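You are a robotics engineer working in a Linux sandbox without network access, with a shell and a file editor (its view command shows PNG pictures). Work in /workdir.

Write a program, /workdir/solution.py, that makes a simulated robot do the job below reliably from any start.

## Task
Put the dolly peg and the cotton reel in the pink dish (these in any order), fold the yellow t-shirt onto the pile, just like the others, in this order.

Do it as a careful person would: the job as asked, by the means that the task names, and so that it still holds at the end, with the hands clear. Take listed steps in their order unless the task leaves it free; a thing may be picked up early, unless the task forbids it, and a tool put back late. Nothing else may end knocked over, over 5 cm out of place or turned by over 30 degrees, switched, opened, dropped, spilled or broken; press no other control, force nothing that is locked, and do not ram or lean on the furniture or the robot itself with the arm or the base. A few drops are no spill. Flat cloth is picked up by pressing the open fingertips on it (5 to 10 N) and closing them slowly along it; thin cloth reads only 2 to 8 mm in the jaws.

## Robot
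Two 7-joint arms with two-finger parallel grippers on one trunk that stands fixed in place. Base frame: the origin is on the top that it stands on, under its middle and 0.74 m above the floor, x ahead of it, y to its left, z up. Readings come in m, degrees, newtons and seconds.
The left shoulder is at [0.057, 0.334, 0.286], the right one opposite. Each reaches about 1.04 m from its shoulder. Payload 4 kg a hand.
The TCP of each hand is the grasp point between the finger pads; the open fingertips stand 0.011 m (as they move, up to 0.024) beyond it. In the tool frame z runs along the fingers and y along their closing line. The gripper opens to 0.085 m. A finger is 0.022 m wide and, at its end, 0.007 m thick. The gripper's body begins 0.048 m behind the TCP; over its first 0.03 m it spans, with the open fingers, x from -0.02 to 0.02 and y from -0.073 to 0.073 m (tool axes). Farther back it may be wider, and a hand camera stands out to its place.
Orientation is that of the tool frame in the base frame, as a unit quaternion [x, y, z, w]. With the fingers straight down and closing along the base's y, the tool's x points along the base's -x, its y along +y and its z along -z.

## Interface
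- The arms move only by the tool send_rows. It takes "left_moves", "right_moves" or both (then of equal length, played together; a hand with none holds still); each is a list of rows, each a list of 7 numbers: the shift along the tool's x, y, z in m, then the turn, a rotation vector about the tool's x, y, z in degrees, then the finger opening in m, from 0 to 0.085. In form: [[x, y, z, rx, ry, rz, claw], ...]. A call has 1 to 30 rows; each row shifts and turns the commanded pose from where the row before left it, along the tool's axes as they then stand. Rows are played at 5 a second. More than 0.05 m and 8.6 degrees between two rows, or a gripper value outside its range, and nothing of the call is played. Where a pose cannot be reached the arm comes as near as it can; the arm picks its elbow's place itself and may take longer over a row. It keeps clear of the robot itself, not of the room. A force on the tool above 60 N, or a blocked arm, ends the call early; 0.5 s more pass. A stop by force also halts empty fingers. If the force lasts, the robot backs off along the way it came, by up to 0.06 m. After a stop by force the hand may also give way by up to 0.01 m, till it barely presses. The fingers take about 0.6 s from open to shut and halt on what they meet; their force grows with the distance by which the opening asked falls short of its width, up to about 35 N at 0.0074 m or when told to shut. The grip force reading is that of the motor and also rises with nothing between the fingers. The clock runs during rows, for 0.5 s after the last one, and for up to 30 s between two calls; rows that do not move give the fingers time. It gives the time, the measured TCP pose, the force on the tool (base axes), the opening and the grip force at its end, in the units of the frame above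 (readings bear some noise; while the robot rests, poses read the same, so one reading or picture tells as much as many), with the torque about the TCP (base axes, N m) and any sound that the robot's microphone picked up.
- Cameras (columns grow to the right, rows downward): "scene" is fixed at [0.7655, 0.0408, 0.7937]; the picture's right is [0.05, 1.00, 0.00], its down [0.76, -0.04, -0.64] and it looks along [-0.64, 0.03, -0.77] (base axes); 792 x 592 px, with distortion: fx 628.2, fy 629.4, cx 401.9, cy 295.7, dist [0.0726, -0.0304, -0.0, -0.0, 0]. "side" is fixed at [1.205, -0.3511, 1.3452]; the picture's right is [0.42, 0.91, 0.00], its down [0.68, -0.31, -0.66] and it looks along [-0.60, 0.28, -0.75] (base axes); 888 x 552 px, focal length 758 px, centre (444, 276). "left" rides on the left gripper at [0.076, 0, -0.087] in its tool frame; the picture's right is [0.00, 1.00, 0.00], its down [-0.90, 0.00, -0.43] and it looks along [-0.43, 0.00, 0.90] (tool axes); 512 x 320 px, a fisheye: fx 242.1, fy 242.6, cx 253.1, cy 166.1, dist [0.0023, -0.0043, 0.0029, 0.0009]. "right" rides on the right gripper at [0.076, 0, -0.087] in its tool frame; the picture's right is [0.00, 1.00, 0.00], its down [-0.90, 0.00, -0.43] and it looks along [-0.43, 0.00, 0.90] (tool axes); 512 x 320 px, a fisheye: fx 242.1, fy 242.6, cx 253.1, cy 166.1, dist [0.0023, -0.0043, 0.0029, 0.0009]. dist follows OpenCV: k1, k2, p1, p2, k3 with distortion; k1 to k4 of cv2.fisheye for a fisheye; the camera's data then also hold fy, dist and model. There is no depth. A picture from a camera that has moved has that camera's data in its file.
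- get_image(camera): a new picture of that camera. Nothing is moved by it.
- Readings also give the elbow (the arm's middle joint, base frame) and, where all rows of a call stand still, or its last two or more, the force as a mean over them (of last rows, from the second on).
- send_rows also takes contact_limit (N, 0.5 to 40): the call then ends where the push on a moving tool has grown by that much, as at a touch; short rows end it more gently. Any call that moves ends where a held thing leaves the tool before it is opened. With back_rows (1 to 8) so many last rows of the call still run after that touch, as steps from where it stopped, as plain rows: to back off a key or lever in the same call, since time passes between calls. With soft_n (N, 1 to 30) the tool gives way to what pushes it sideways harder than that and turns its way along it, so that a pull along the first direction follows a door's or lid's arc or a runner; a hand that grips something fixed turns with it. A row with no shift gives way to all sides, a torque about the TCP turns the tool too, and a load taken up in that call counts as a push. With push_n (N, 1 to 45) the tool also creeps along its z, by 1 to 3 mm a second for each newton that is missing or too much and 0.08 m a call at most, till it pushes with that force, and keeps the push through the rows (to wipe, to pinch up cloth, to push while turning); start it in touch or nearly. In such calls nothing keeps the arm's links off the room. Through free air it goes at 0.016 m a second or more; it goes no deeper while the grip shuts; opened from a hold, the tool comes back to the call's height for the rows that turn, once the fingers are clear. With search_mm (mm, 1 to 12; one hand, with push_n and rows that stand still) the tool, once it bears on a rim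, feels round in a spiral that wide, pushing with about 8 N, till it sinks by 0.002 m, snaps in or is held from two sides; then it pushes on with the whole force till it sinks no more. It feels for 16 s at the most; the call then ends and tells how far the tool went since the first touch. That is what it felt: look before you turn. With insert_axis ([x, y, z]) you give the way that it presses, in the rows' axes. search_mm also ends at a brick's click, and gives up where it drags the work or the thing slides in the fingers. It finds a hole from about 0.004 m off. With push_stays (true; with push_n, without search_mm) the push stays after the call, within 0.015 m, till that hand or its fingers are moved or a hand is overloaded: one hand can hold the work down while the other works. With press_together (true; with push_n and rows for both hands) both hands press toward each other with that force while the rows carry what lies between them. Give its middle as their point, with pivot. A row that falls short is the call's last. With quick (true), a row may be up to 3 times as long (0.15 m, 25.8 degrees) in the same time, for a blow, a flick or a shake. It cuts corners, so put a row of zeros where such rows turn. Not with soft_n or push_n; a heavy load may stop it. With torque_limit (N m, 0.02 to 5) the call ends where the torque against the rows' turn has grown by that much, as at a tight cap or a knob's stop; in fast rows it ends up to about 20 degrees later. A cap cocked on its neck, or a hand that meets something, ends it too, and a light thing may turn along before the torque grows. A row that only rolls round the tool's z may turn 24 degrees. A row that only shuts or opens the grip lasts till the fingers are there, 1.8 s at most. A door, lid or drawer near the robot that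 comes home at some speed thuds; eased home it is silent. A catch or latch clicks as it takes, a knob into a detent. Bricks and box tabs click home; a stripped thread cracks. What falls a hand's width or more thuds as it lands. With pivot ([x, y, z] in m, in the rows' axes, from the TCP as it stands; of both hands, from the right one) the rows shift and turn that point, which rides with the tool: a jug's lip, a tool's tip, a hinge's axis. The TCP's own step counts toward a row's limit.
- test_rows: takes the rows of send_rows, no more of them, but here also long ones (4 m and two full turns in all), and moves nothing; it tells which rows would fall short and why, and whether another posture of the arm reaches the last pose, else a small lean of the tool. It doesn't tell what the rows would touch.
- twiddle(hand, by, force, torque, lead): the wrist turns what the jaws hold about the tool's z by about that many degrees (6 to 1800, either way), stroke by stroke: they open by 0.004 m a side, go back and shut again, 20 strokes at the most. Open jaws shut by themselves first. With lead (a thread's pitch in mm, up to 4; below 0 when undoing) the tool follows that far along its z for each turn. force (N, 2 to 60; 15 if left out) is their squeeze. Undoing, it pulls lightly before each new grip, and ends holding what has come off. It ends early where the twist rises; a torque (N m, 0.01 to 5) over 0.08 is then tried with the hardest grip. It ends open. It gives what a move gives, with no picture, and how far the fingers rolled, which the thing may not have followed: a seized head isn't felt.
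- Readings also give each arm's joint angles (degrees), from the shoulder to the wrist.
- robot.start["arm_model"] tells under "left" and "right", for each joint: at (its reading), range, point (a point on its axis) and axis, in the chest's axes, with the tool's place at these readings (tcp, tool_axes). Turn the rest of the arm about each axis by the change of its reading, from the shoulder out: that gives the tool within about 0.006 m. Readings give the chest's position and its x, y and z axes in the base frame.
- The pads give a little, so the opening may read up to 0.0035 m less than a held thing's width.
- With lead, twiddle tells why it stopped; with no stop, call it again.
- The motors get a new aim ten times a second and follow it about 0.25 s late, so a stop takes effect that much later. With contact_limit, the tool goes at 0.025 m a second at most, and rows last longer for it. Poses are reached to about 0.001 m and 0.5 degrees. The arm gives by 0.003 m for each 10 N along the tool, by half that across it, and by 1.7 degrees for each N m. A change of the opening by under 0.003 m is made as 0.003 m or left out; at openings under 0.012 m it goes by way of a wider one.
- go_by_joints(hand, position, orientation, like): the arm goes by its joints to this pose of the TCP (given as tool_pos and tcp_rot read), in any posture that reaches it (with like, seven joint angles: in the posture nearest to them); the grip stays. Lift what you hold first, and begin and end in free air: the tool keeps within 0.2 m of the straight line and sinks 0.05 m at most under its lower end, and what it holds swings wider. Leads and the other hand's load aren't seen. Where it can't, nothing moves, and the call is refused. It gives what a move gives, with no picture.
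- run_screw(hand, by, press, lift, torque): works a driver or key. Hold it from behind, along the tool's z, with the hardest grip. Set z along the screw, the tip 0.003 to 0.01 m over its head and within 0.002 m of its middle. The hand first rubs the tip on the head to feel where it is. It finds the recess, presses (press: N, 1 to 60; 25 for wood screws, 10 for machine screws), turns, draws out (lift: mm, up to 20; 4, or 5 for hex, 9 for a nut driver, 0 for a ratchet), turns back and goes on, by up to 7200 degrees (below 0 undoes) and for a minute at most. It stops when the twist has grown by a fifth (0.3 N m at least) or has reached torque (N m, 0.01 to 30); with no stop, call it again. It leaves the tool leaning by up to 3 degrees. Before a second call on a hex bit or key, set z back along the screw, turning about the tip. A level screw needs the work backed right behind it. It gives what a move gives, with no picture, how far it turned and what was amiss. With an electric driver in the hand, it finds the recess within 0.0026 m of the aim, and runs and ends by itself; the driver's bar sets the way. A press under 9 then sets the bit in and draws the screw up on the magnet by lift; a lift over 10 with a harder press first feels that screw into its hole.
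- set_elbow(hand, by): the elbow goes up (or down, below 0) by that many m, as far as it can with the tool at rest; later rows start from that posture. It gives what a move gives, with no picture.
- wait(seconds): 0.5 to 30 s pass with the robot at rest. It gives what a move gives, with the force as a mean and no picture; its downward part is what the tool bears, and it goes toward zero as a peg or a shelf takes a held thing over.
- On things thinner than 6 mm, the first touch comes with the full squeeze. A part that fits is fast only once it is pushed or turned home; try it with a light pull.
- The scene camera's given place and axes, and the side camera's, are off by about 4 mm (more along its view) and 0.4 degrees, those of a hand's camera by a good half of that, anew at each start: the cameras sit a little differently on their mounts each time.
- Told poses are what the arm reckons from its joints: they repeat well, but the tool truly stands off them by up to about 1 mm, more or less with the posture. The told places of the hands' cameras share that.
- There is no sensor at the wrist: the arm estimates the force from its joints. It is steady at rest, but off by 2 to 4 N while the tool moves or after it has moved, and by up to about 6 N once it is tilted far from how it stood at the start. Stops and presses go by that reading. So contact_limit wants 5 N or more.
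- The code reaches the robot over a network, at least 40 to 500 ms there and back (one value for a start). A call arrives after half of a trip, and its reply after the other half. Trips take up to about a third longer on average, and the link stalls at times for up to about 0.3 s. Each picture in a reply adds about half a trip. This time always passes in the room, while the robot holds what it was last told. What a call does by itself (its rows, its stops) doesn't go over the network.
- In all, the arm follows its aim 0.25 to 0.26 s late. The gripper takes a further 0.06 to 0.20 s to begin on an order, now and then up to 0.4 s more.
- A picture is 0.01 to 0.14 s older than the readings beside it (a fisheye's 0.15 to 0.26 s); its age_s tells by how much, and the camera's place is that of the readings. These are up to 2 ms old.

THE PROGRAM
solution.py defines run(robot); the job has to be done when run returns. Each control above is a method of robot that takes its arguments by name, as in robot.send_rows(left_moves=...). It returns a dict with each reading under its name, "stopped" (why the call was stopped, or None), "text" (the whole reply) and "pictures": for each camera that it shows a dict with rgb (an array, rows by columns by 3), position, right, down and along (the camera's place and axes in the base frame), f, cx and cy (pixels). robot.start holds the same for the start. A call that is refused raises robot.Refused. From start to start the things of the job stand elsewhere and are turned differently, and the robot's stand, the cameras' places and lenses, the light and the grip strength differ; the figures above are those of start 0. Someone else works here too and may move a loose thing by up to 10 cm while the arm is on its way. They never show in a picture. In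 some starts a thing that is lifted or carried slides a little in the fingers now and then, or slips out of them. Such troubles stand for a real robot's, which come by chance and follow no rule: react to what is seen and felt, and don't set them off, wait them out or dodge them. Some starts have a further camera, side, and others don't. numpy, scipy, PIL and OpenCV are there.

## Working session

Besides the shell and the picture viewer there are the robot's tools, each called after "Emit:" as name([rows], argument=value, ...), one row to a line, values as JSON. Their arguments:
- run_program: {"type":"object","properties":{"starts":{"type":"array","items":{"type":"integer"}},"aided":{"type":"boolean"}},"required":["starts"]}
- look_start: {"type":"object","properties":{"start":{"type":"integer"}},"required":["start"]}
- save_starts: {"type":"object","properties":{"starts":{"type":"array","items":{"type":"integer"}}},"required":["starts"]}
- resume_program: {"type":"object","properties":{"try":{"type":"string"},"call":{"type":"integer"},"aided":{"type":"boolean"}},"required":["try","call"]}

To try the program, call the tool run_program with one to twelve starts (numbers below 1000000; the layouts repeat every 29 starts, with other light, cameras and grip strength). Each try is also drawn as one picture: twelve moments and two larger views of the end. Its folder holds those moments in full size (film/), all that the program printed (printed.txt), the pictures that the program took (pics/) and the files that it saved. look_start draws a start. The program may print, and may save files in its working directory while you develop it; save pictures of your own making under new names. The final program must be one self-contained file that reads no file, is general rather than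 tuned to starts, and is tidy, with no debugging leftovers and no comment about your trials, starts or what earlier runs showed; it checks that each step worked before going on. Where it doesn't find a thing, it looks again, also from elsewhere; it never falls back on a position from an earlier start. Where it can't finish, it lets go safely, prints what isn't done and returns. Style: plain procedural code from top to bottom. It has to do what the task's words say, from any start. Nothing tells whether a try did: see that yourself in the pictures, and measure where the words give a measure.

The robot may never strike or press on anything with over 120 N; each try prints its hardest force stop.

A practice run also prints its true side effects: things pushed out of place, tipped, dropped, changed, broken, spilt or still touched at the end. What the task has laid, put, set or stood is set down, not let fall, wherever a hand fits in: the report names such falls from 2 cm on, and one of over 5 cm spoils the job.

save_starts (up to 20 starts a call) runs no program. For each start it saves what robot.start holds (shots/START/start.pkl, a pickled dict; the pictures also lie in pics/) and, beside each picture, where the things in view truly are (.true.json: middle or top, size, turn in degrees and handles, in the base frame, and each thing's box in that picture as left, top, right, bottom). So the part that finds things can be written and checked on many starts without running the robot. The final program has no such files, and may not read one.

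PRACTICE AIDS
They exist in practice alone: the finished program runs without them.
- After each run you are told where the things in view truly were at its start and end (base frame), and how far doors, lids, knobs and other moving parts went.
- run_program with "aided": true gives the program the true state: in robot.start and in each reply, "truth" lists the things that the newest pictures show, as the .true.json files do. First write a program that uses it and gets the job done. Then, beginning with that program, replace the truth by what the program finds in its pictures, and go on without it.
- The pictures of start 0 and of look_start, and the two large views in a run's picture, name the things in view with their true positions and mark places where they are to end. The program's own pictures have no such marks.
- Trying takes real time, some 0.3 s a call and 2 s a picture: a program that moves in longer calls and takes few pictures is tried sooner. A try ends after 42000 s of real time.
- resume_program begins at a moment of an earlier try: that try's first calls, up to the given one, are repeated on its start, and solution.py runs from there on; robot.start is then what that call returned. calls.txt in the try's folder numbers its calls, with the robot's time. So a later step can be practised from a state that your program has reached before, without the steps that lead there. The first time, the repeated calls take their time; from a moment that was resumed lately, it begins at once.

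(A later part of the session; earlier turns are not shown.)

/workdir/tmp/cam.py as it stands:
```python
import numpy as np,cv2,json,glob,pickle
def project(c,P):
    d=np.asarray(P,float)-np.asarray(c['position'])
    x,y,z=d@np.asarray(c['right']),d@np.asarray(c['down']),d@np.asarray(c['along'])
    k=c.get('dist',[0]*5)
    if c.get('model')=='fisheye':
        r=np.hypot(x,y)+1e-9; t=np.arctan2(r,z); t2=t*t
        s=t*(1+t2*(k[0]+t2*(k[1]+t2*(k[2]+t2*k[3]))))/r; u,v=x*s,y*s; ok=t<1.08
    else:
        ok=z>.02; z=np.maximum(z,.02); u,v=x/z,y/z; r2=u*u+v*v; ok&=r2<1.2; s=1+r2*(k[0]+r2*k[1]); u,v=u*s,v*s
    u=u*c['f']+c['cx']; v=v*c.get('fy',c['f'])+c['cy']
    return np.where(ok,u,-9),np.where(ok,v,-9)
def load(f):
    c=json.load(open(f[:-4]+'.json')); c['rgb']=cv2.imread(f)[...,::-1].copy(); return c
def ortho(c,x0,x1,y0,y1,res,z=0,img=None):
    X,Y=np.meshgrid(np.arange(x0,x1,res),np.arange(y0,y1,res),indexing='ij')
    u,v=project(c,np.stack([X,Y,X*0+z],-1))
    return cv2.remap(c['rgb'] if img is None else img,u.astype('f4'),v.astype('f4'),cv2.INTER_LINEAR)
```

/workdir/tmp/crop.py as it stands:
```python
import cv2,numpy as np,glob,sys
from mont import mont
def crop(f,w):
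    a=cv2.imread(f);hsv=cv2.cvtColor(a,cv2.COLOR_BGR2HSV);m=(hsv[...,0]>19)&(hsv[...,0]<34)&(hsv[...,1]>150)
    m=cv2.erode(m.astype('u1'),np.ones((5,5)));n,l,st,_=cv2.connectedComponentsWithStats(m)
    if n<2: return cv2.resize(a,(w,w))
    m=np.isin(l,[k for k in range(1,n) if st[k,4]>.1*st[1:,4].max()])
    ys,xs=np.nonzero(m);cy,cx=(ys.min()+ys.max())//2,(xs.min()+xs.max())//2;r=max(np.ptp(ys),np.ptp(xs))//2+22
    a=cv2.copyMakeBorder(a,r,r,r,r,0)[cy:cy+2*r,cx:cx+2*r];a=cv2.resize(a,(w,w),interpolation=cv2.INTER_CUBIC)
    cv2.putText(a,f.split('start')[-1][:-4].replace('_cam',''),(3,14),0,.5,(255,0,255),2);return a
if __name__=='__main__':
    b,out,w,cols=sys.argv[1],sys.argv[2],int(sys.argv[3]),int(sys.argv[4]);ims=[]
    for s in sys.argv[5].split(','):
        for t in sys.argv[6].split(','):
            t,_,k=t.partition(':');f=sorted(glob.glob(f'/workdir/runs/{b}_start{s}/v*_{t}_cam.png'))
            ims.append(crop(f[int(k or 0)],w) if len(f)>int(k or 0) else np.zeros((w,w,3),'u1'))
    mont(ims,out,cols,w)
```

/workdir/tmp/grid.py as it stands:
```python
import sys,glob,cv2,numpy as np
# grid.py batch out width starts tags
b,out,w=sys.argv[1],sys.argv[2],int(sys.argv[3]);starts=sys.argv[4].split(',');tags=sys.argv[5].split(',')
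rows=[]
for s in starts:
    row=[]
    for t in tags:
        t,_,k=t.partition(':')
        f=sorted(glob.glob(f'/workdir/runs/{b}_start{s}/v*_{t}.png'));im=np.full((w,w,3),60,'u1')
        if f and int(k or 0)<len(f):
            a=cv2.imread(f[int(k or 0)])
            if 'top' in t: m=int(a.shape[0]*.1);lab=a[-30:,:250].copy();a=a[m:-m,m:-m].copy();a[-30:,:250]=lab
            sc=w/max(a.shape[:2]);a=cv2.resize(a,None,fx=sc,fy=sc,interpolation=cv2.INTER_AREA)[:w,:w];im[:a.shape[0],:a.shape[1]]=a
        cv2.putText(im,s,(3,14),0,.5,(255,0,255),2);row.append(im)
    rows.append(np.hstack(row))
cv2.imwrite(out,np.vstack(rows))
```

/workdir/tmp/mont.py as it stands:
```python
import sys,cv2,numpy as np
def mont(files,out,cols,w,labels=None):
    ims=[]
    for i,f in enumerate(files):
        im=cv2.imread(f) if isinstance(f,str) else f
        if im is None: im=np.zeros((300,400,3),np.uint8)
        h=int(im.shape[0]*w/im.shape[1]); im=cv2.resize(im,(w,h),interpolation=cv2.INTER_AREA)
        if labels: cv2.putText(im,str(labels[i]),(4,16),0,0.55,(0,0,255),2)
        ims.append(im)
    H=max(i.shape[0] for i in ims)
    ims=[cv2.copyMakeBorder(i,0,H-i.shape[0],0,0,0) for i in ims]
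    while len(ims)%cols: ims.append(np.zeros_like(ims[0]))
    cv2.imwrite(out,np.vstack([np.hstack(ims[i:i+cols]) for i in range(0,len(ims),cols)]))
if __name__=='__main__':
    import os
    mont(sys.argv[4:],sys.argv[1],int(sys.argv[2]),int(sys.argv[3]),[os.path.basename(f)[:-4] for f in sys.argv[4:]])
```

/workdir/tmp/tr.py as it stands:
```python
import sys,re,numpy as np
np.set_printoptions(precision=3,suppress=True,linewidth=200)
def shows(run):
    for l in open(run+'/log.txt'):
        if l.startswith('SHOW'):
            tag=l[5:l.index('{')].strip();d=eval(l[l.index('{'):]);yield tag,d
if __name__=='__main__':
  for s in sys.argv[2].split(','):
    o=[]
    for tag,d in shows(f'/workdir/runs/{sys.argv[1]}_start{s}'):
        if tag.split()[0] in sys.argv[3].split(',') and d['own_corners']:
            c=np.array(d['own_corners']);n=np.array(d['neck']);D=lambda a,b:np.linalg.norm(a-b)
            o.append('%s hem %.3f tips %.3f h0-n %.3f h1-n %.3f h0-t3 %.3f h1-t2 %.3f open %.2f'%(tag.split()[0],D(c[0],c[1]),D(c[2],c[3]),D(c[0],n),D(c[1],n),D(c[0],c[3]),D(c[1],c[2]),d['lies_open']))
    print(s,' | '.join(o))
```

View /workdir/tmp/g.png

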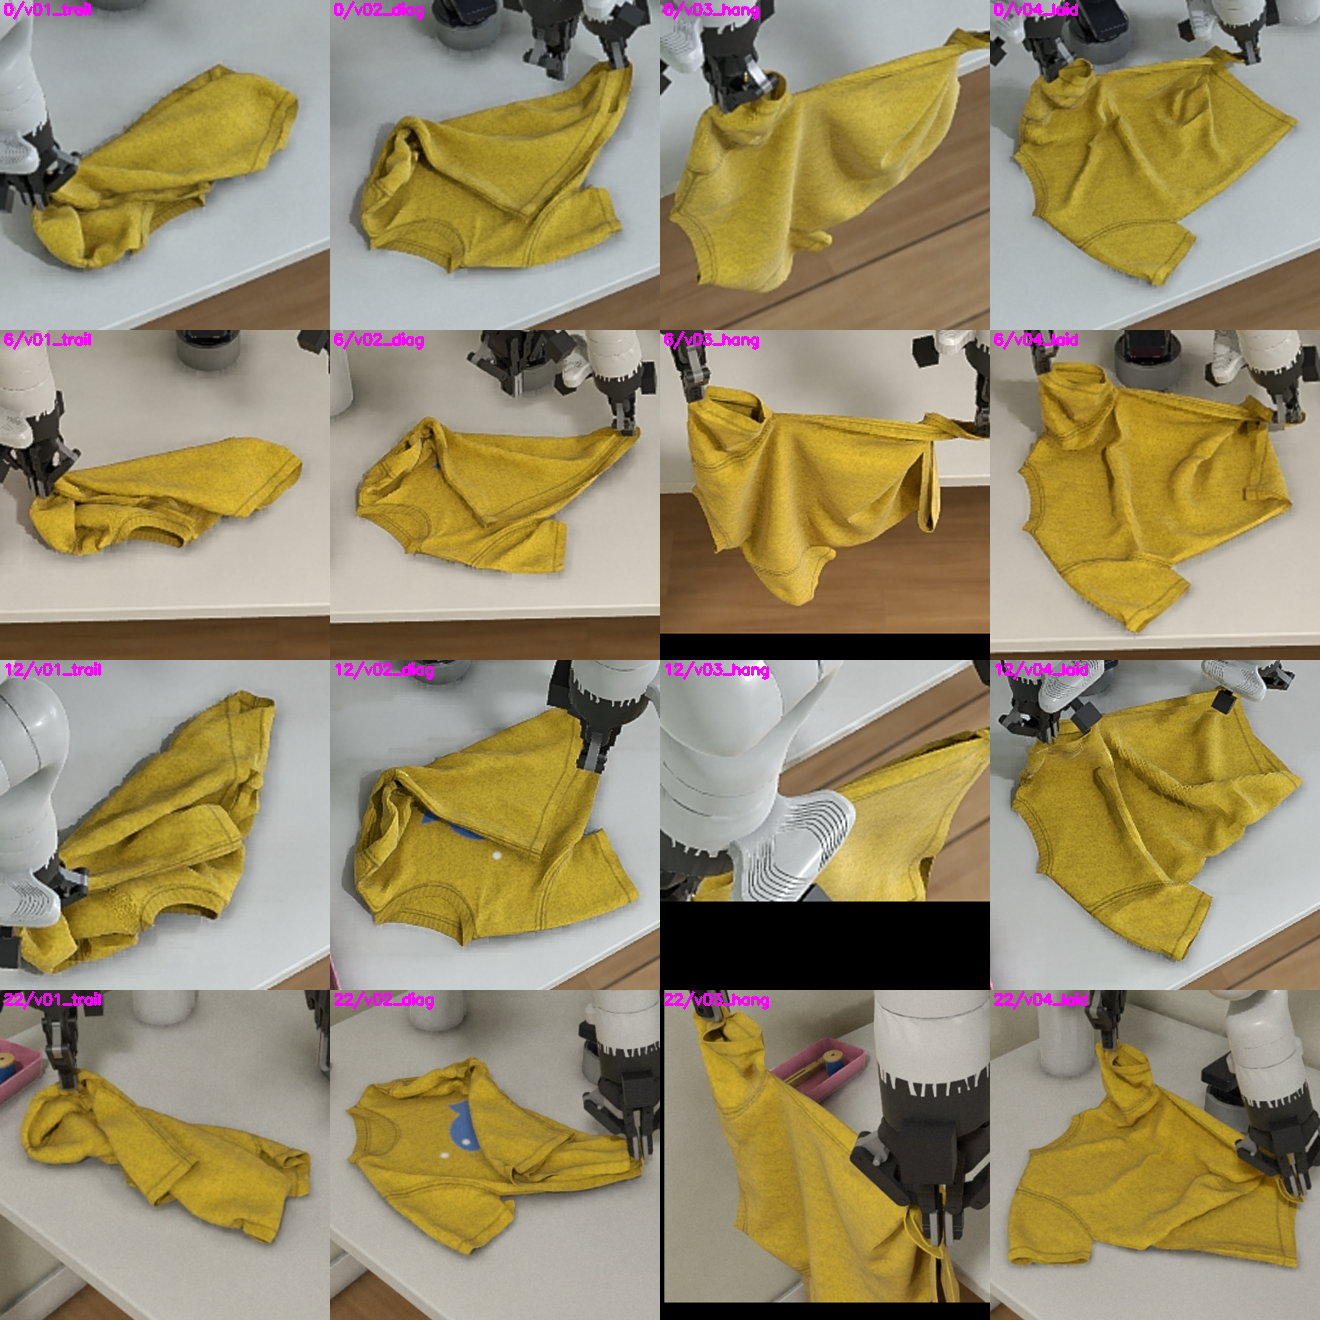

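View /workdir/start0/pics/000_scene.png

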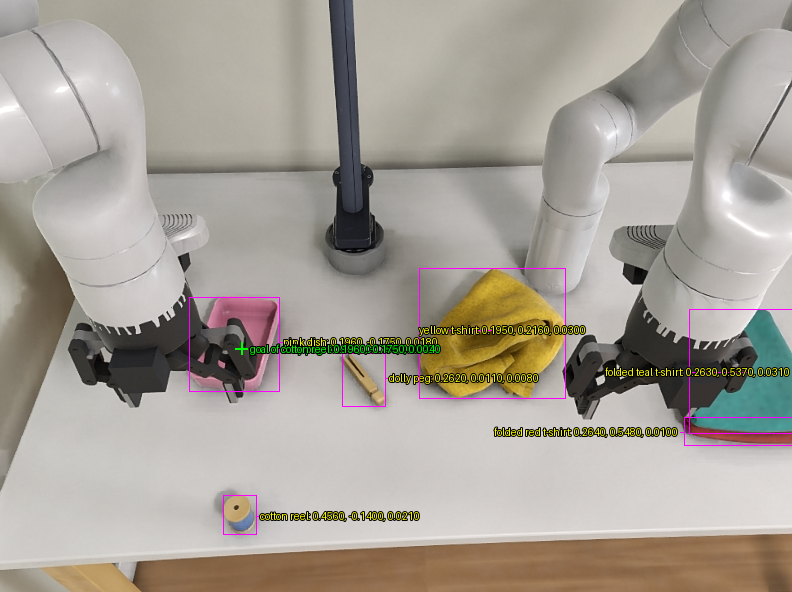

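```bash
cd /workdir; grep -E "^[0-9]+ t=|^SHOW|^STEP" runs/011_start0/log.txt | cut -c1-170 | sed -n '1,400p' | awk 'NR%6==0 && NR<72 || NR>=72'; cat tmp/ev.py; cat shots/0/pics/*scene*.true.json | python -c "
import json,sys
d=json.load(sys.stdin)
for t in (d if isinstance(d,list) else d.get('things')): 
    if 'shirt' in t['name']: print(t)"
```

```text
6 t=22.3 real=70 survey {'left_moves': 7, 'right_moves': 7}
12 t=33.8 real=117 look_at/find {'left_moves': 11}
18 t=0.0 real=154 take_picture/look_at/find/put_in_dish {'camera': 'right'}
24 t=51.0 real=185 take_small/put_in_dish {'right_moves': 2}
30 t=62.2 real=238 set_in_dish/put_in_dish {'right_moves': 5}
36 t=70.9 real=273 rest/find/put_in_dish {'right_moves': 7}
42 t=81.5 real=314 take_small/put_in_dish {'right_moves': 2}
48 t=91.7 real=351 rest/put_in_dish {'right_moves': 10}
54 t=100.0 real=385 look_at/find/put_in_dish {'left_moves': 8}
60 t=0.0 real=421 take_picture/take_small/put_in_dish {'camera': 'right'}
66 t=119.0 real=478 set_in_dish/put_in_dish {'right_moves': 7}
72 t=130.0 real=538 look_at/find_dish/put_in_dish {'right_moves': 7}
73 t=0.0 real=542 take_picture/look_at/find_dish/put_in_dish {'camera': 'right'}
74 t=134.4 real=560 slide_dish/make_room {'right_moves': 9}
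75 t=0.0 real=562 take_picture/slide_dish/make_room {'camera': 'right'}
76 t=135.8 real=567 slide_dish/make_room {'right_moves': 2}
77 t=137.8 real=573 slide_dish/make_room {'right_moves': 1, 'contact_limit': 8}
78 t=139.5 real=581 slide_dish/make_room {'right_moves': 3}
79 t=142.6 real=599 slide_dish/make_room {'right_moves': 12}
80 t=145.0 real=611 slide_dish/make_room {'right_moves': 2}
81 t=146.8 real=618 slide_dish/make_room {'right_moves': 5}
82 t=149.1 real=629 rest/slide_dish/make_room {'right_moves': 7}
83 t=151.2 real=638 look_at/find_dish/slide_dish {'right_moves': 7}
84 t=0.0 real=640 take_picture/look_at/find_dish/slide_dish {'camera': 'right'}
85 t=154.0 real=651 rest/find/draw_out {'right_moves': 7}
86 t=156.0 real=660 look_at/find/draw_out {'left_moves': 6}
87 t=0.0 real=662 take_picture/look_at/find/draw_out {'camera': 'left'}
88 t=158.9 real=674 draw_out {'right_moves': 9, 'left_moves': 9}
89 t=162.8 real=722 pinch/draw_out {'right_moves': 15}
90 t=166.7 real=1051 pinch/draw_out {'right_moves': 4, 'push_n': 8}
91 t=173.2 real=1453 carry/draw_out {'right_moves': 28}
92 t=176.7 real=1661 look_at/draw_out {'left_moves': 10}
93 t=0.0 real=1675 take_picture/look_at/draw_out {'camera': 'left'}
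94 t=0.0 real=1697 show/draw_out {'camera': 'side'}
SHOW trail {'centre': [0.308, -0.067, 0.017], 'own_corners': [[0.292, 0.136, 0.018], [0.38, -0.023, 0.024], [0.325, -0.214, 0.038], [0.249, 0.097, 0.005]], 'neck': [0.39,
95 t=180.3 real=1872 pinch/draw_out {'left_moves': 11}
96 t=189.2 real=2440 pinch/draw_out {'left_moves': 4, 'push_n': 8}
STEP draw_out True
97 t=195.1 real=2768 carry/find_sleeve {'right_moves': 22, 'left_moves': 22}
98 t=196.4 real=2832 let_go/find_sleeve {'right_moves': 1}
99 t=197.9 real=2895 let_go/find_sleeve {'right_moves': 3}
100 t=200.8 real=3010 look_at/find_sleeve {'right_moves': 11}
101 t=0.0 real=3021 take_picture/look_at/find_sleeve {'camera': 'right'}
102 t=0.0 real=3034 show/find_sleeve {'camera': 'side'}
SHOW diag {'centre': [0.264, -0.057, 0.01], 'own_corners': [[0.19, 0.173, 0.042], [0.365, -0.054, 0.022], [0.179, -0.154, 0.021], [0.418, 0.038, 0.001]], 'neck': [0.345, 
103 t=205.7 real=3176 pinch/find_sleeve {'right_moves': 17}
104 t=209.6 real=3308 pinch/find_sleeve {'right_moves': 4, 'push_n': 8}
STEP find_sleeve True
105 t=215.3 real=3513 carry/lay_flat {'left_moves': 25, 'right_moves': 25}
106 t=0.0 real=3522 show/lay_flat {'camera': 'side'}
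SHOW hang {'centre': [0.587, -0.013, 0.105], 'own_corners': [[0.594, 0.21, 0.224], [0.517, 0.191, 0.013], [0.581, -0.073, -0.145], [0.59, -0.128, 0.299]], 'neck': [0.602,
107 t=219.0 real=3642 carry/lay_flat {'right_moves': 13, 'left_moves': 13}
STEP lay_flat True
108 t=0.0 real=3650 take_picture/peek {'camera': 'right'}
109 t=0.0 real=3664 take_picture/peek {'camera': 'left'}
110 t=0.0 real=3676 show/peek {'camera': 'side'}
SHOW laid {'centre': [0.232, -0.018, 0.029], 'own_corners': [[0.169, 0.209, 0.056], [0.289, 0.218, 0.008], [0.461, -0.1, 0.008], [0.161, -0.128, 0.148]], 'neck': [0.228, 
STEP peek True
111 t=222.2 real=3761 carry/fold_near_side {'right_moves': 8, 'left_moves': 8}
112 t=223.5 real=3802 let_go/fold_near_side {'left_moves': 1, 'right_moves': 1}
113 t=225.0 real=3837 let_go/fold_near_side {'left_moves': 3, 'right_moves': 3}
STEP fold_near_side True
114 t=228.9 real=3856 look_over/fold_far_side {'right_moves': 16, 'left_moves': 16}
115 t=0.0 real=3858 take_picture/look_over/fold_far_side {'camera': 'right'}
116 t=0.0 real=3861 show/fold_far_side {'camera': 'side'}
SHOW one 0.71 {'centre': [0.273, -0.025, 0.009], 'own_corners': [[0.263, 0.154, 0.006], [0.29, 0.215, 0.008], [0.462, -0.1, 0.008], [0.341, -0.129, 0.016]], 'neck': [0.23
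117 t=232.9 real=3880 pinch/fold_far_side {'right_moves': 12, 'left_moves': 12}
118 t=240.2 real=4131 pinch/fold_far_side {'right_moves': 4, 'left_moves': 4, 'push_n': 8}
119 t=244.0 real=4262 carry/fold_far_side {'right_moves': 15, 'left_moves': 15}
120 t=245.4 real=4312 let_go/fold_far_side {'left_moves': 1, 'right_moves': 1}
121 t=246.9 real=4343 let_go/fold_far_side {'left_moves': 3, 'right_moves': 3}
STEP fold_far_side True
122 t=249.9 real=4354 look_over/fold_in_half {'right_moves': 11, 'left_moves': 11}
123 t=0.0 real=4356 take_picture/look_over/fold_in_half {'camera': 'right'}
124 t=0.0 real=4358 show/fold_in_half {'camera': 'side'}
SHOW strip 0.152 0.408 {'centre': [0.317, -0.026, 0.015], 'own_corners': [[0.311, 0.163, 0.019], [0.29, 0.2, 0.007], [0.237, -0.151, 0.015], [0.359, -0.135, 0.014]], 'nec
125 t=255.4 real=4379 pinch/fold_in_half {'left_moves': 20, 'right_moves': 20}
126 t=258.9 real=4496 pinch/fold_in_half {'left_moves': 4, 'right_moves': 4, 'push_n': 8}
STEP fold_in_half False
127 t=0.0 real=4505 show/<module> {'camera': 'side'}
SHOW failed {'centre': [0.315, -0.026, 0.015], 'own_corners': [[0.302, 0.16, 0.017], [0.276, 0.194, 0.008], [0.238, -0.149, 0.014], [0.358, -0.133, 0.014]], 'neck': [0.32
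import sys,glob,json,numpy as np,cv2
sys.path.insert(0,'/workdir/tmp')
from cam import load
from mont import mont
np.set_printoptions(precision=3,suppress=True,linewidth=220)
G={'log':lambda *a:None}
exec(compile(open('/workdir/tmp/clean.py').read(),'/workdir/tmp/clean.py','exec'),G)
now=G['now']
class Fake:
    def __init__(s,c): s.c=c
    def get_image(s,camera): return {'pictures':{camera:s.c}}
def shots(run):
    P=[f for f in sorted(glob.glob(run+'/pics/*.png'),key=lambda f:int(f.split('/')[-1].split('_')[0])) if '/000_' not in f]
    S=sorted(glob.glob(run+'/state_*.json'),key=lambda f:int(f.split('_')[-1][:-5]))
    return list(zip(P,S))
def pic(f,sf,regain=False,keep=False):
    st=json.load(open(sf));h=f.split('_')[-1][:-4]
    for k in('left','right'): now[k]=np.array(st['poses'][k])
    now['reply']={k+'_opening':st['open'][k] for k in('left','right')}
    if not keep: now['gain']={} if regain else {k:np.array(v,np.float32) for k,v in st['gain'].items()}
    now['table']=tuple(np.array(st['table']))
    c=load(f)
    if h in('left','right'): c=G['take_picture'](Fake(c),h)
    return c,st,{t['name']:t for t in st['truth']}
{'name': 'yellow t-shirt', 'centre': [0.195, 0.216, 0.03], 'corners': [[0.096, 0.219, 0.05], [0.24, 0.095, 0.018], [0.299, 0.249, 0.002], [0.201, 0.315, 0.035]], 'top_z': 0.078, 'own_corners': [[0.231, 0.226, 0.002], [0.255, 0.173, 0.002], [0.25, 0.214, 0.023], [0.167, 0.197, 0.001]], 'lies_open': 0.21, 'neck': [0.203, 0.144, 0.003], 'box': [419, 268, 565, 398]}
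{'name': 'folded teal t-shirt', 'centre': [0.263, 0.537, 0.031], 'size': [0.189, 0.229, 0.021], 'yaw': 88.0, 'tilt': 0, 'foot_top_z': [0.021, 0.042], 'box': [689, 309, 809, 433]}
{'name': 'folded red t-shirt', 'centre': [0.264, 0.548, 0.01], 'size': [0.189, 0.229, 0.021], 'yaw': 85.0, 'tilt': 0, 'foot_top_z': [-0.002, 0.022], 'box': [684, 417, 809, 445]}
```

```bash
cd /workdir/tmp; python grid.py 011 a.png 250 0,1,3,5,6,7 trail_top,diag_top,laid_top; python grid.py 011 b.png 250 9,12,13,22,2,10 trail_top,diag_top,laid_top; python -c "
import cv2,numpy as np
cv2.imwrite('g.png',np.hstack([cv2.imread('a.png'),cv2.imread('b.png')]))"
```

```text
(no output)
```

View /workdir/tmp/g.png

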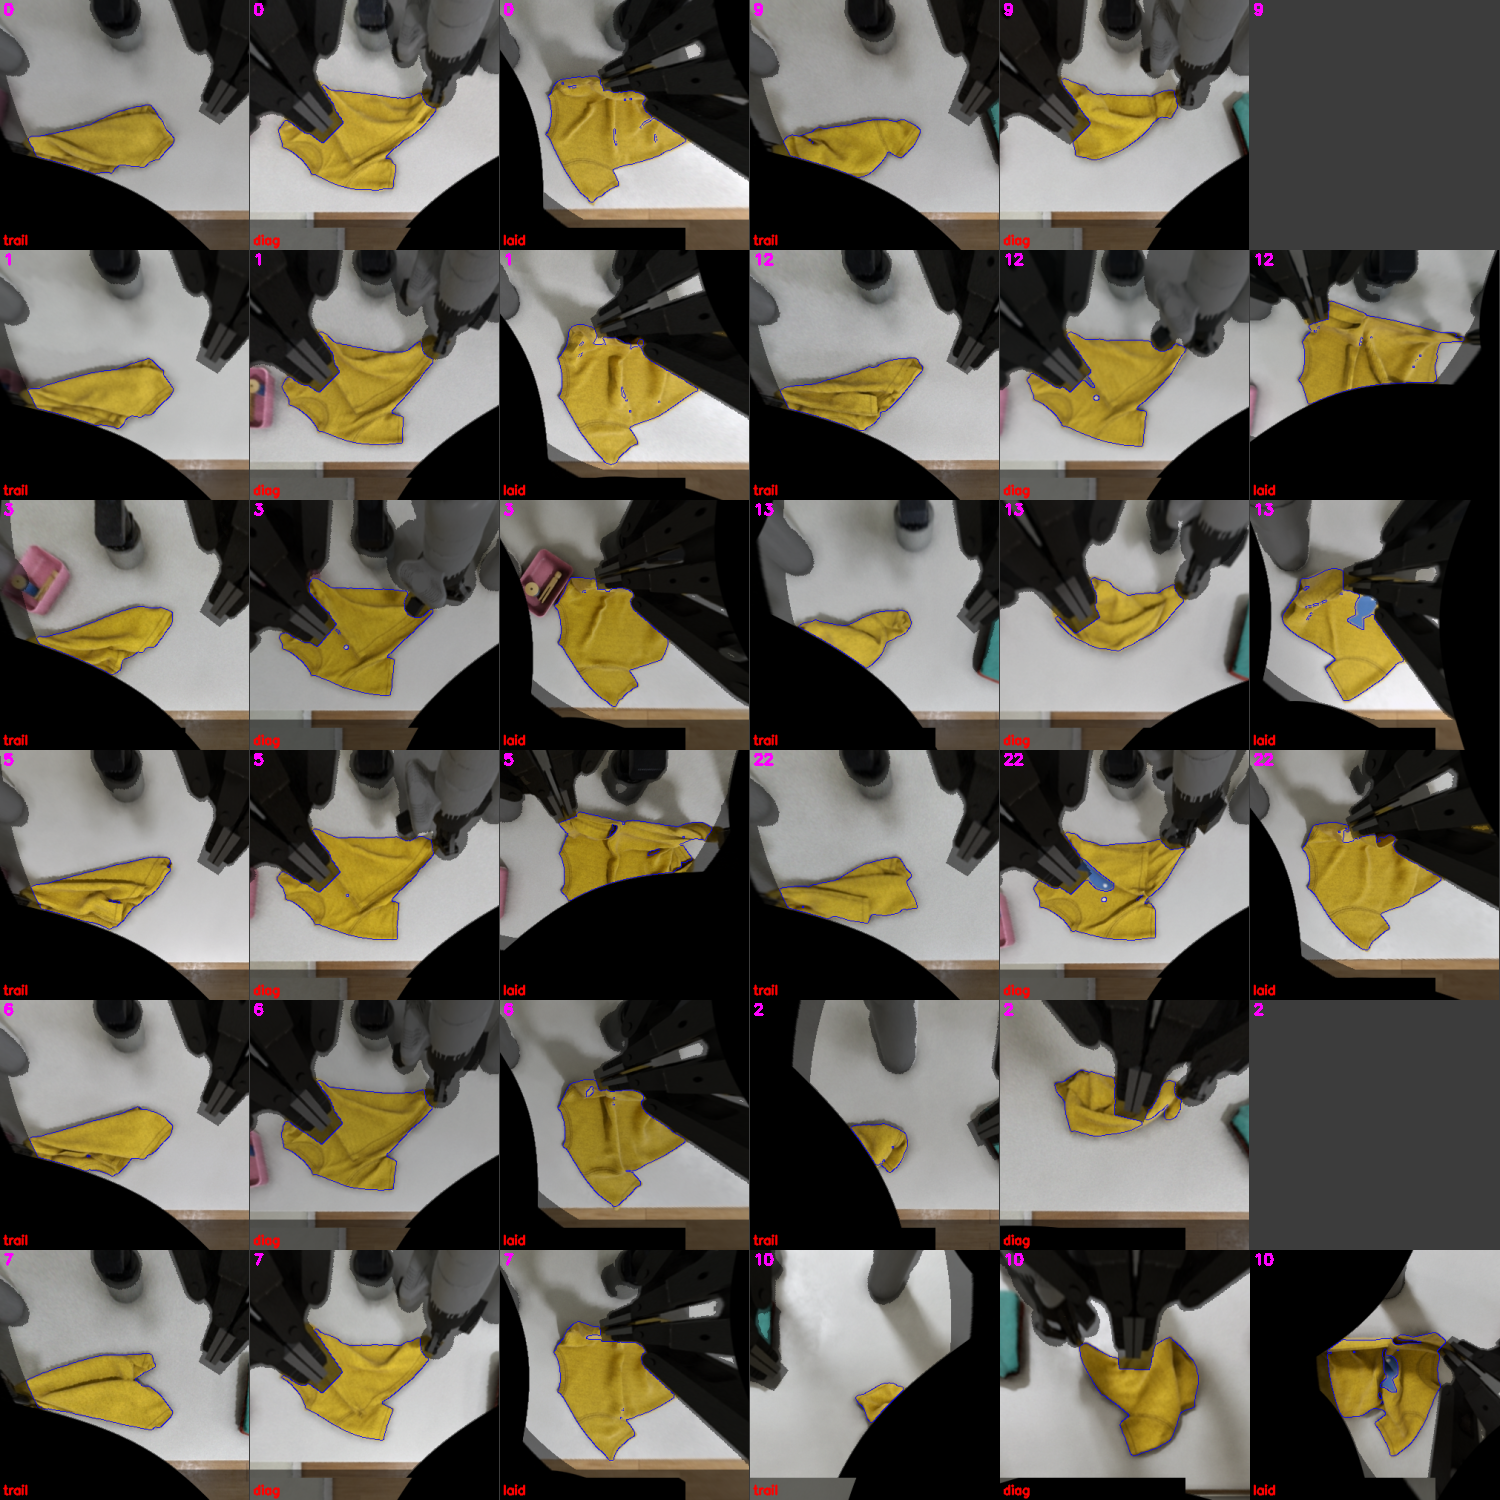

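```bash
cd /workdir; for s in 0 6 12 22 10; do echo == $s; grep -A4 -E "^[0-9]+ t=.* pinch" runs/011_start$s/log.txt | grep -vE "^--|^STEP|^SHOW" | awk '/^[0-9]+ t=/{p=($0~/pinch/)} p' | cut -c1-210 | sed -e 's/ q\[.*//' | head -32; done
```

```text
== 0
89 t=162.8 real=722 pinch/draw_out {'right_moves': 15}
      r [0.255, 0.2049, 0.043] F[-1.2, -0.4, 0.1] o0.04 g0.1
90 t=166.7 real=1051 pinch/draw_out {'right_moves': 4, 'push_n': 8}
      r [0.2557, 0.2048, 0.0334] F[-0.6, -0.6, 7.6] o0.0048 g34.6
95 t=180.3 real=1872 pinch/draw_out {'left_moves': 11}
      l [0.2925, 0.1148, 0.0313] F[0.7, -0.1, 1.9] o0.04 g0.0
96 t=189.2 real=2440 pinch/draw_out {'left_moves': 4, 'push_n': 8}
      l [0.2929, 0.1146, 0.0262] F[-0.5, -0.2, 8.0] o0.0032 g7.1
103 t=205.7 real=3176 pinch/find_sleeve {'right_moves': 17}
      r [0.4139, 0.0314, 0.0326] F[-0.1, 0.0, 0.2] o0.04 g0.0
104 t=209.6 real=3308 pinch/find_sleeve {'right_moves': 4, 'push_n': 8}
      r [0.4134, 0.0322, 0.0268] F[-1.2, -2.2, 8.2] o0.0035 g35.0
117 t=232.9 real=3880 pinch/fold_far_side {'right_moves': 12, 'left_moves': 12}
      l [0.2828, 0.1905, 0.0312] F[0.5, 0.6, 1.1] o0.04 g0.0
      r [0.448, -0.0862, 0.0309] F[0.2, 0.1, -0.6] o0.04 g0.1
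118 t=240.2 real=4131 pinch/fold_far_side {'right_moves': 4, 'left_moves': 4, 'push_n': 8}
      l [0.2829, 0.1907, 0.0265] F[0.1, 0.6, 7.6] o0.0029 g6.0
      r [0.4483, -0.0858, 0.0264] F[-3.0, 0.3, 8.6] o0.0035 g13.9
125 t=255.4 real=4379 pinch/fold_in_half {'left_moves': 20, 'right_moves': 20}
      l [0.3852, 0.0399, 0.037] F[-0.8, 0.3, 0.8] o0.04 g0.1
      r [0.2589, 0.019, 0.0354] F[0.3, 0.5, -0.5] o0.04 g0.1
126 t=258.9 real=4496 pinch/fold_in_half {'left_moves': 4, 'right_moves': 4, 'push_n': 8}
      l [0.3841, 0.0397, 0.0247] F[0.3, 0.9, 8.7] o0.0 g28.6
      r [0.2603, 0.0191, 0.0276] F[0.2, -1.8, 7.7] o0.0038 g21.5
== 6
68 t=149.2 real=651 pinch/draw_out {'right_moves': 13}
      r [0.2875, 0.137, 0.0409] F[-0.5, -1.4, -0.4] o0.04 g0.3
69 t=152.8 real=931 pinch/draw_out {'right_moves': 4, 'push_n': 8}
      r [0.2884, 0.1375, 0.0334] F[-0.5, -1.9, 8.2] o0.0043 g41.7
74 t=167.5 real=2258 pinch/draw_out {'left_moves': 11}
      l [0.2605, 0.1121, 0.0313] F[0.2, -0.3, 0.7] o0.04 g0.1
75 t=179.7 real=3275 pinch/draw_out {'left_moves': 4, 'push_n': 8}
      l [0.2623, 0.111, 0.0258] F[0.6, -0.5, 7.8] o0.0043 g12.3
82 t=197.5 real=3924 pinch/find_sleeve {'right_moves': 17}
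      r [0.416, 0.0323, 0.032] F[-1.3, -0.6, 0.8] o0.04 g0.1
83 t=204.7 real=4198 pinch/find_sleeve {'right_moves': 4, 'push_n': 8}
      r [0.4153, 0.0332, 0.0262] F[-2.9, -2.2, 7.2] o0.0027 g11.5
96 t=233.1 real=4766 pinch/fold_far_side {'right_moves': 11, 'left_moves': 11}
      l [0.2362, 0.1933, 0.0343] F[1.2, 0.0, 0.6] o0.04 g0.3
      r [0.4658, -0.0174, 0.0317] F[0.1, -1.9, -0.4] o0.04 g0.0
97 t=237.0 real=4875 pinch/fold_far_side {'right_moves': 4, 'left_moves': 4, 'push_n': 8}
      l [0.2344, 0.1952, 0.0292] F[0.5, 0.0, 8.3] o0.0043 g29.0
      r [0.4659, -0.0164, 0.026] F[-0.9, -2.0, 10.1] o0.0032 g42.0
104 t=255.3 real=5160 pinch/fold_in_half {'right_moves': 18, 'left_moves': 18}
      l [0.2192, 0.0775, 0.0353] F[1.6, 0.6, 1.8] o0.04 g0.1
      r [0.3445, 0.1687, 0.0388] F[-1.6, -2.4, 1.2] o0.04 g0.1
105 t=262.1 real=5386 pinch/fold_in_half {'right_moves': 4, 'left_moves': 4, 'push_n': 8}
      l [0.2201, 0.0772, 0.0236] F[0.9, 0.9, 7.5] o0.0 g33.8
      r [0.3413, 0.1686, 0.029] F[-0.5, -4.5, 9.7] o0.0024 g12.2
== 12
98 t=171.3 real=900 pinch/draw_out {'right_moves': 15}
      r [0.3211, 0.2363, 0.04] F[-2.4, 0.7, -1.5] o0.04 g0.3
99 t=174.5 real=1174 pinch/draw_out {'right_moves': 4, 'push_n': 8}
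      r [0.3225, 0.2372, 0.0329] F[-1.6, -1.9, 8.8] o0.006 g18.9
104 t=186.1 real=1937 pinch/draw_out {'left_moves': 6}
      l [0.2402, 0.1101, 0.0327] F[0.7, -2.2, 1.8] o0.04 g0.1
105 t=198.5 real=2777 pinch/draw_out {'left_moves': 4, 'push_n': 8}
      l [0.2402, 0.1101, 0.0268] F[-2.6, -2.2, 8.0] o0.0043 g7.8
112 t=212.5 real=3407 pinch/find_sleeve {'right_moves': 7}
      r [0.4365, 0.0329, 0.0319] F[-0.6, 0.3, -0.7] o0.04 g0.1
113 t=215.8 real=3536 pinch/find_sleeve {'right_moves': 4, 'push_n': 8}
      r [0.4375, 0.034, 0.0267] F[-2.0, 2.0, 7.6] o0.0032 g31.8
126 t=236.7 real=3998 pinch/fold_far_side {'right_moves': 12, 'left_moves': 12}
      l [0.3124, 0.1624, 0.0323] F[1.2, -0.5, 0.5] o0.04 g0.0
      r [0.4503, -0.1, 0.0315] F[-1.2, 0.8, -1.2] o0.04 g0.1
127 t=240.8 real=4133 pinch/fold_far_side {'right_moves': 4, 'left_moves': 4, 'push_n': 8}
      l [0.3125, 0.1619, 0.0262] F[-2.7, -1.1, 6.1] o0.0029 g31.7
      r [0.4508, -0.0993, 0.0262] F[-2.3, -1.6, 8.7] o0.0032 g31.4
134 t=257.2 real=4394 pinch/fold_in_half {'left_moves': 29, 'right_moves': 29}
      l [0.2563, -0.1671, 0.0353] F[-0.1, -1.7, -0.8] o0.04 g0.1
      r [0.3873, -0.1694, 0.0363] F[0.6, 0.8, 0.1] o0.04 g0.1
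135 t=261.4 real=4558 pinch/fold_in_half {'left_moves': 4, 'right_moves': 4, 'push_n': 8}
      l [0.2578, -0.1669, 0.0283] F[-0.3, 0.6, 8.2] o0.0036 g31.4
      r [0.3876, -0.1687, 0.0283] F[-2.3, 2.4, 8.1] o0.004 g31.7
142 t=277.8 real=4856 pinch/put_on_pile {'left_moves': 14, 'right_moves': 14}
      l [0.325, 0.2093, 0.0459] F[-1.8, 0.2, -0.6] o0.04 g0.2
      r [0.2058, 0.1542, 0.0455] F[-1.3, 0.9, -1.1] o0.04 g0.2
143 t=289.0 real=5248 pinch/put_on_pile {'left_moves': 4, 'right_moves': 4, 'push_n': 8}
      l [0.3229, 0.1854, 0.0291] F[-4.1, 2.2, 9.9] o0.004 g9.5
      r [0.2075, 0.1609, 0.0302] F[-1.5, -1.1, 7.9] o0.0024 g13.5
== 22
70 t=124.8 real=533 pinch/draw_out {'right_moves': 15}
      r [0.3044, 0.2362, 0.0437] F[-0.3, 0.6, 1.6] o0.04 g0.2
71 t=128.2 real=838 pinch/draw_out {'right_moves': 4, 'push_n': 8}
      r [0.3049, 0.2368, 0.0355] F[-1.3, -1.4, 7.4] o0.0064 g12.9
76 t=142.5 real=1826 pinch/draw_out {'left_moves': 16}
      l [0.3345, 0.1004, 0.0335] F[-0.2, 1.0, -0.5] o0.04 g0.0
77 t=153.8 real=2597 pinch/draw_out {'left_moves': 4, 'push_n': 8}
      l [0.3355, 0.0994, 0.0277] F[0.4, -0.4, 8.0] o0.0035 g6.5
84 t=169.0 real=3320 pinch/find_sleeve {'right_moves': 17}
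      r [0.4116, 0.0661, 0.031] F[-0.3, 1.0, 0.5] o0.04 g0.0
85 t=176.5 real=3610 pinch/find_sleeve {'right_moves': 4, 'push_n': 8}
      r [0.4117, 0.0673, 0.0258] F[-0.5, 0.6, 7.9] o0.004 g7.7
98 t=199.1 real=4114 pinch/fold_far_side {'right_moves': 11, 'left_moves': 11}
      l [0.2354, 0.21, 0.0349] F[0.3, 2.2, -0.1] o0.04 g0.1
      r [0.44, -0.027, 0.0319] F[-0.6, 0.3, -0.3] o0.04 g0.0
99 t=202.5 real=4234 pinch/fold_far_side {'right_moves': 4, 'left_moves': 4, 'push_n': 8}
      l [0.2344, 0.2124, 0.0295] F[1.2, 0.9, 8.5] o0.0044 g20.7
      r [0.4406, -0.0262, 0.0257] F[-1.8, -1.9, 9.1] o0.0033 g20.8
106 t=216.3 real=4495 pinch/fold_in_half {'left_moves': 12, 'right_moves': 12}
      l [0.2744, -0.1609, 0.0391] F[-2.8, -0.4, 0.9] o0.04 g0.1
      r [0.4031, -0.1519, 0.0363] F[1.4, -0.6, 2.4] o0.04 g0.0
107 t=225.4 real=4810 pinch/fold_in_half {'left_moves': 4, 'right_moves': 4, 'push_n': 8}
      l [0.2776, -0.1658, 0.0298] F[-0.4, 0.2, 8.9] o0.0035 g20.8
      r [0.3993, -0.1446, 0.0275] F[-0.2, -2.8, 8.4] o0.0044 g5.6
114 t=240.3 real=5077 pinch/put_on_pile {'left_moves': 15, 'right_moves': 15}
      l [0.2769, 0.2121, 0.0458] F[-0.2, 1.5, 1.4] o0.04 g0.1
      r [0.1507, 0.1905, 0.0442] F[0.6, 1.0, 0.0] o0.04 g0.0
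115 t=245.8 real=5297 pinch/put_on_pile {'left_moves': 4, 'right_moves': 4, 'push_n': 8}
      l [0.2699, 0.2122, 0.0287] F[0.7, 1.7, 9.4] o0.004 g21.0
      r [0.1524, 0.1918, 0.0284] F[-0.5, 0.8, 7.4] o0.0035 g20.8
   STRAIN left 0.85 0 / 13 [ 0.262  0.212  0.006  0.061 -0.349 -0.029]
   STRAIN right 0.85 0 / 13 [ 0.154  0.192  0.004  0.062  0.064 -0.   ]
== 10
69 t=129.1 real=552 pinch/draw_out {'left_moves': 7}
      l [0.1693, 0.2165, 0.0449] F[-2.9, -1.1, 2.8] o0.04 g0.1
70 t=133.5 real=956 pinch/draw_out {'left_moves': 4, 'push_n': 8}
      l [0.1662, 0.2194, 0.0371] F[0.9, -0.9, 8.5] o0.0044 g26.4
75 t=146.5 real=1720 pinch/draw_out {'right_moves': 7}
      r [0.3787, 0.2693, 0.0328] F[0.4, 0.9, 0.3] o0.04 g0.0
76 t=154.2 real=2186 pinch/draw_out {'right_moves': 4, 'push_n': 8}
      r [0.3793, 0.271, 0.0255] F[0.1, -0.5, 8.6] o0.004 g5.9
83 t=170.0 real=2921 pinch/find_sleeve {'left_moves': 19}
      l [0.5169, 0.3346, 0.0325] F[0.3, 0.6, 3.4] o0.04 g0.1
84 t=181.4 real=3415 pinch/find_sleeve {'left_moves': 4, 'push_n': 8}
      l [0.517, 0.3344, 0.0265] F[-0.1, -0.2, 8.1] o0.0033 g3.8
97 t=205.1 real=3925 pinch/fold_far_side {'left_moves': 13, 'right_moves': 13}
      l [0.5044, 0.3593, 0.0319] F[1.4, 1.5, 1.3] o0.04 g0.0
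      r [0.4135, 0.1348, 0.0328] F[-0.6, 0.9, -0.7] o0.04 g0.0
98 t=212.6 real=4195 pinch/fold_far_side {'left_moves': 4, 'right_moves': 4, 'push_n': 8}
      l [0.5052, 0.3595, 0.0267] F[0.2, -1.2, 7.9] o0.0033 g4.3
      r [0.4141, 0.1361, 0.0262] F[-1.6, 1.3, 6.9] o0.0044 g7.3
105 t=231.6 real=4513 pinch/fold_in_half {'right_moves': 25, 'left_moves': 25}
      l [0.4254, 0.0827, 0.0364] F[-0.1, 0.0, 0.2] o0.04 g0.0
      r [0.2978, 0.1036, 0.0389] F[-0.9, 1.0, 0.0] o0.04 g0.1
106 t=243.0 real=4829 pinch/fold_in_half {'right_moves': 4, 'left_moves': 4, 'push_n': 8}
      l [0.4259, 0.0806, 0.0266] F[0.9, -1.2, 7.4] o0.002 g3.5
      r [0.2999, 0.1034, 0.0254] F[-0.5, -1.9, 6.3] o0.0015 g27.1
```

```bash
cd /workdir/tmp; python crop.py 011 g.png 300 5 9,13,2,10 trail,diag,hang,laid,one; python - <<'E'
from tr import shows
import numpy as np
for s in (0,1,3,5,6,7,12,22,9,13,2,10):
    for tag,d in shows(f'/workdir/runs/011_start{s}'):
        if tag in('trail',): print(s,tag,np.array(d['own_corners']).round(2).tolist(),d['neck'],d['lies_open'])
E
```

```text
0 trail [[0.29, 0.14, 0.02], [0.38, -0.02, 0.02], [0.32, -0.21, 0.04], [0.25, 0.1, 0.0]] [0.39, -0.088, 0.002] 0.34
1 trail [[0.3, 0.13, 0.01], [0.39, -0.02, 0.02], [0.33, -0.22, 0.04], [0.26, 0.1, 0.0]] [0.397, -0.077, 0.002] 0.32
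3 trail [[0.17, 0.13, 0.01], [0.32, -0.01, 0.03], [0.28, -0.21, 0.04], [0.22, 0.09, 0.0]] [0.351, -0.094, 0.002] 0.31
5 trail [[0.22, 0.12, 0.0], [0.38, -0.01, 0.02], [0.32, -0.21, 0.05], [0.26, 0.09, 0.0]] [0.381, -0.098, 0.002] 0.3
6 trail [[0.26, 0.13, 0.01], [0.37, -0.02, 0.03], [0.33, -0.21, 0.04], [0.26, 0.06, 0.0]] [0.38, -0.093, 0.002] 0.31
7 trail [[0.36, 0.13, 0.01], [0.37, -0.02, 0.01], [0.35, -0.22, 0.03], [0.21, 0.06, 0.0]] [0.27, -0.163, 0.002] 0.35
12 trail [[0.22, 0.12, 0.0], [0.36, 0.01, 0.02], [0.33, -0.22, 0.04], [0.28, 0.09, 0.0]] [0.379, -0.1, 0.002] 0.31
22 trail [[0.35, 0.11, 0.0], [0.34, -0.0, 0.04], [0.34, -0.22, 0.04], [0.26, 0.09, 0.0]] [0.355, -0.118, 0.002] 0.3
9 trail [[0.35, -0.13, 0.0], [0.36, -0.22, 0.01], [0.33, -0.21, 0.05], [0.26, 0.11, 0.0]] [0.297, -0.115, 0.001] 0.29
13 trail [[0.36, -0.21, 0.0], [0.37, -0.32, 0.04], [0.33, -0.32, 0.04], [0.25, -0.01, 0.0]] [0.336, -0.247, 0.001] 0.28
2 trail [[0.36, -0.58, 0.01], [0.34, -0.6, 0.02], [0.33, -0.61, 0.06], [0.38, -0.35, 0.0]] [0.327, -0.419, 0.002] 0.27
10 trail [[0.38, 0.25, 0.0], [0.39, 0.35, 0.0], [0.39, 0.5, 0.04], [0.52, 0.27, 0.01]] [0.456, 0.408, 0.001] 0.26
```

View /workdir/tmp/g.png

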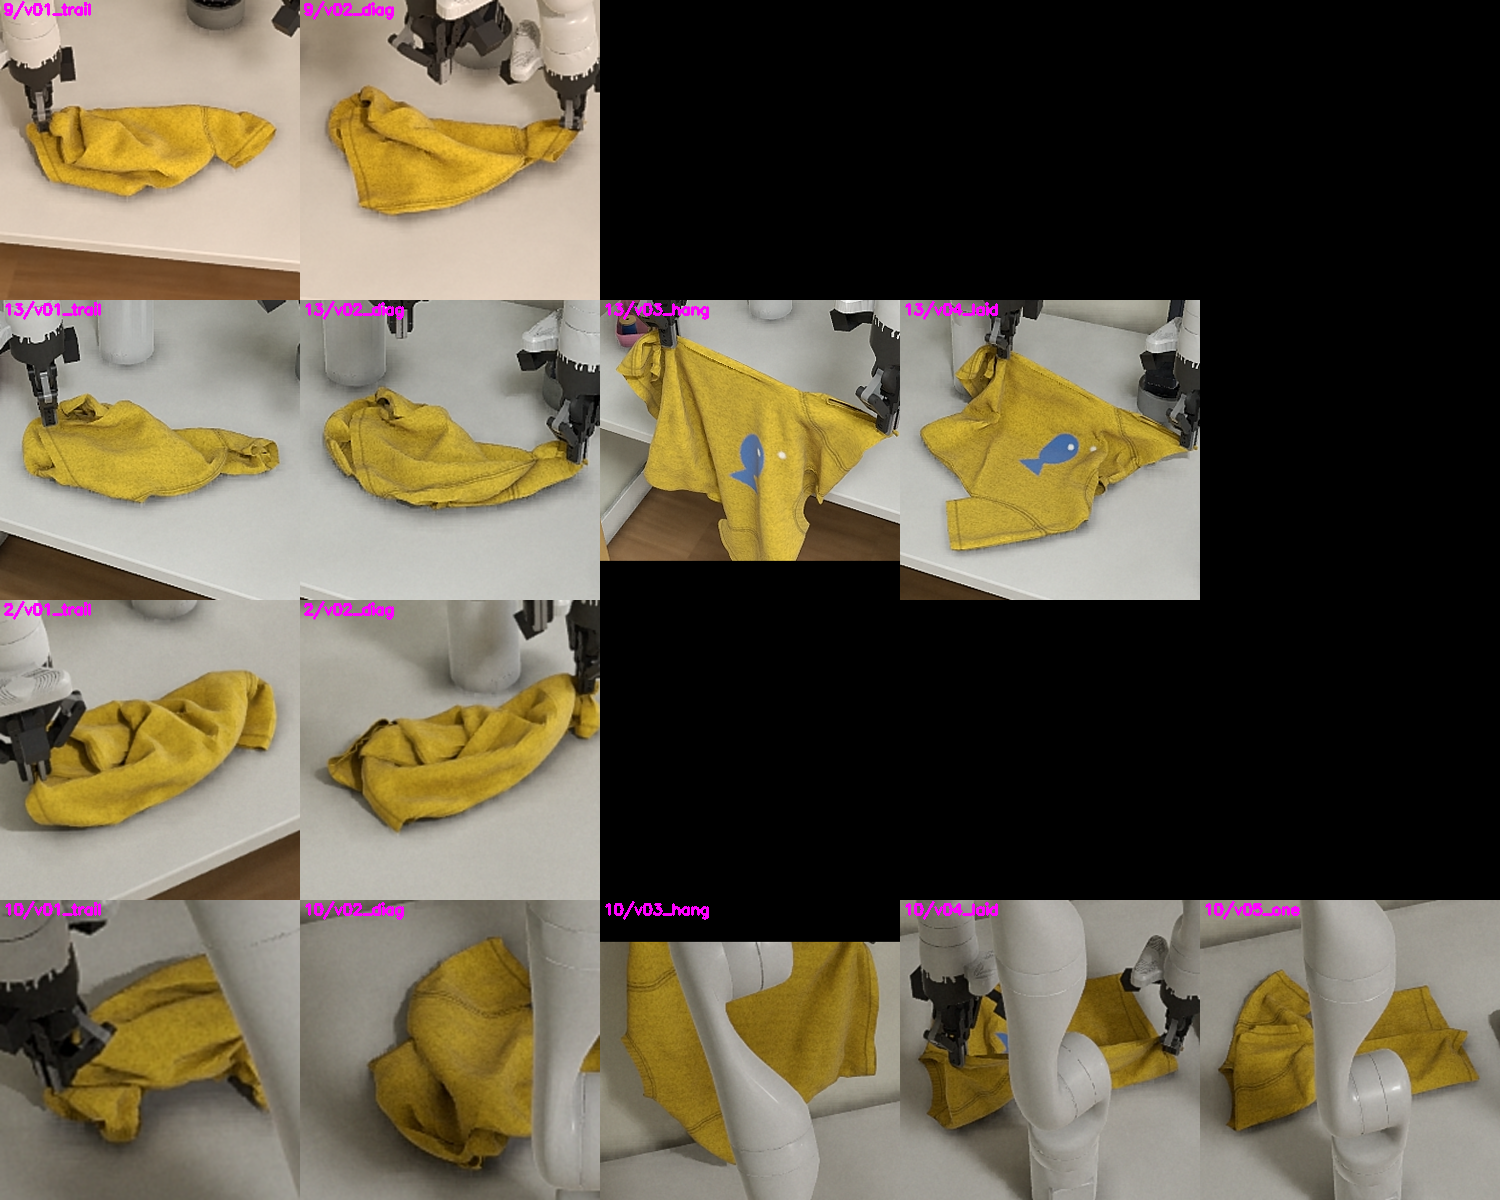

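```bash
cd /workdir/tmp; python crop.py 011 g.png 370 4 0,12,22,1 one,strip,packet,over
```

```text
(no output)
```

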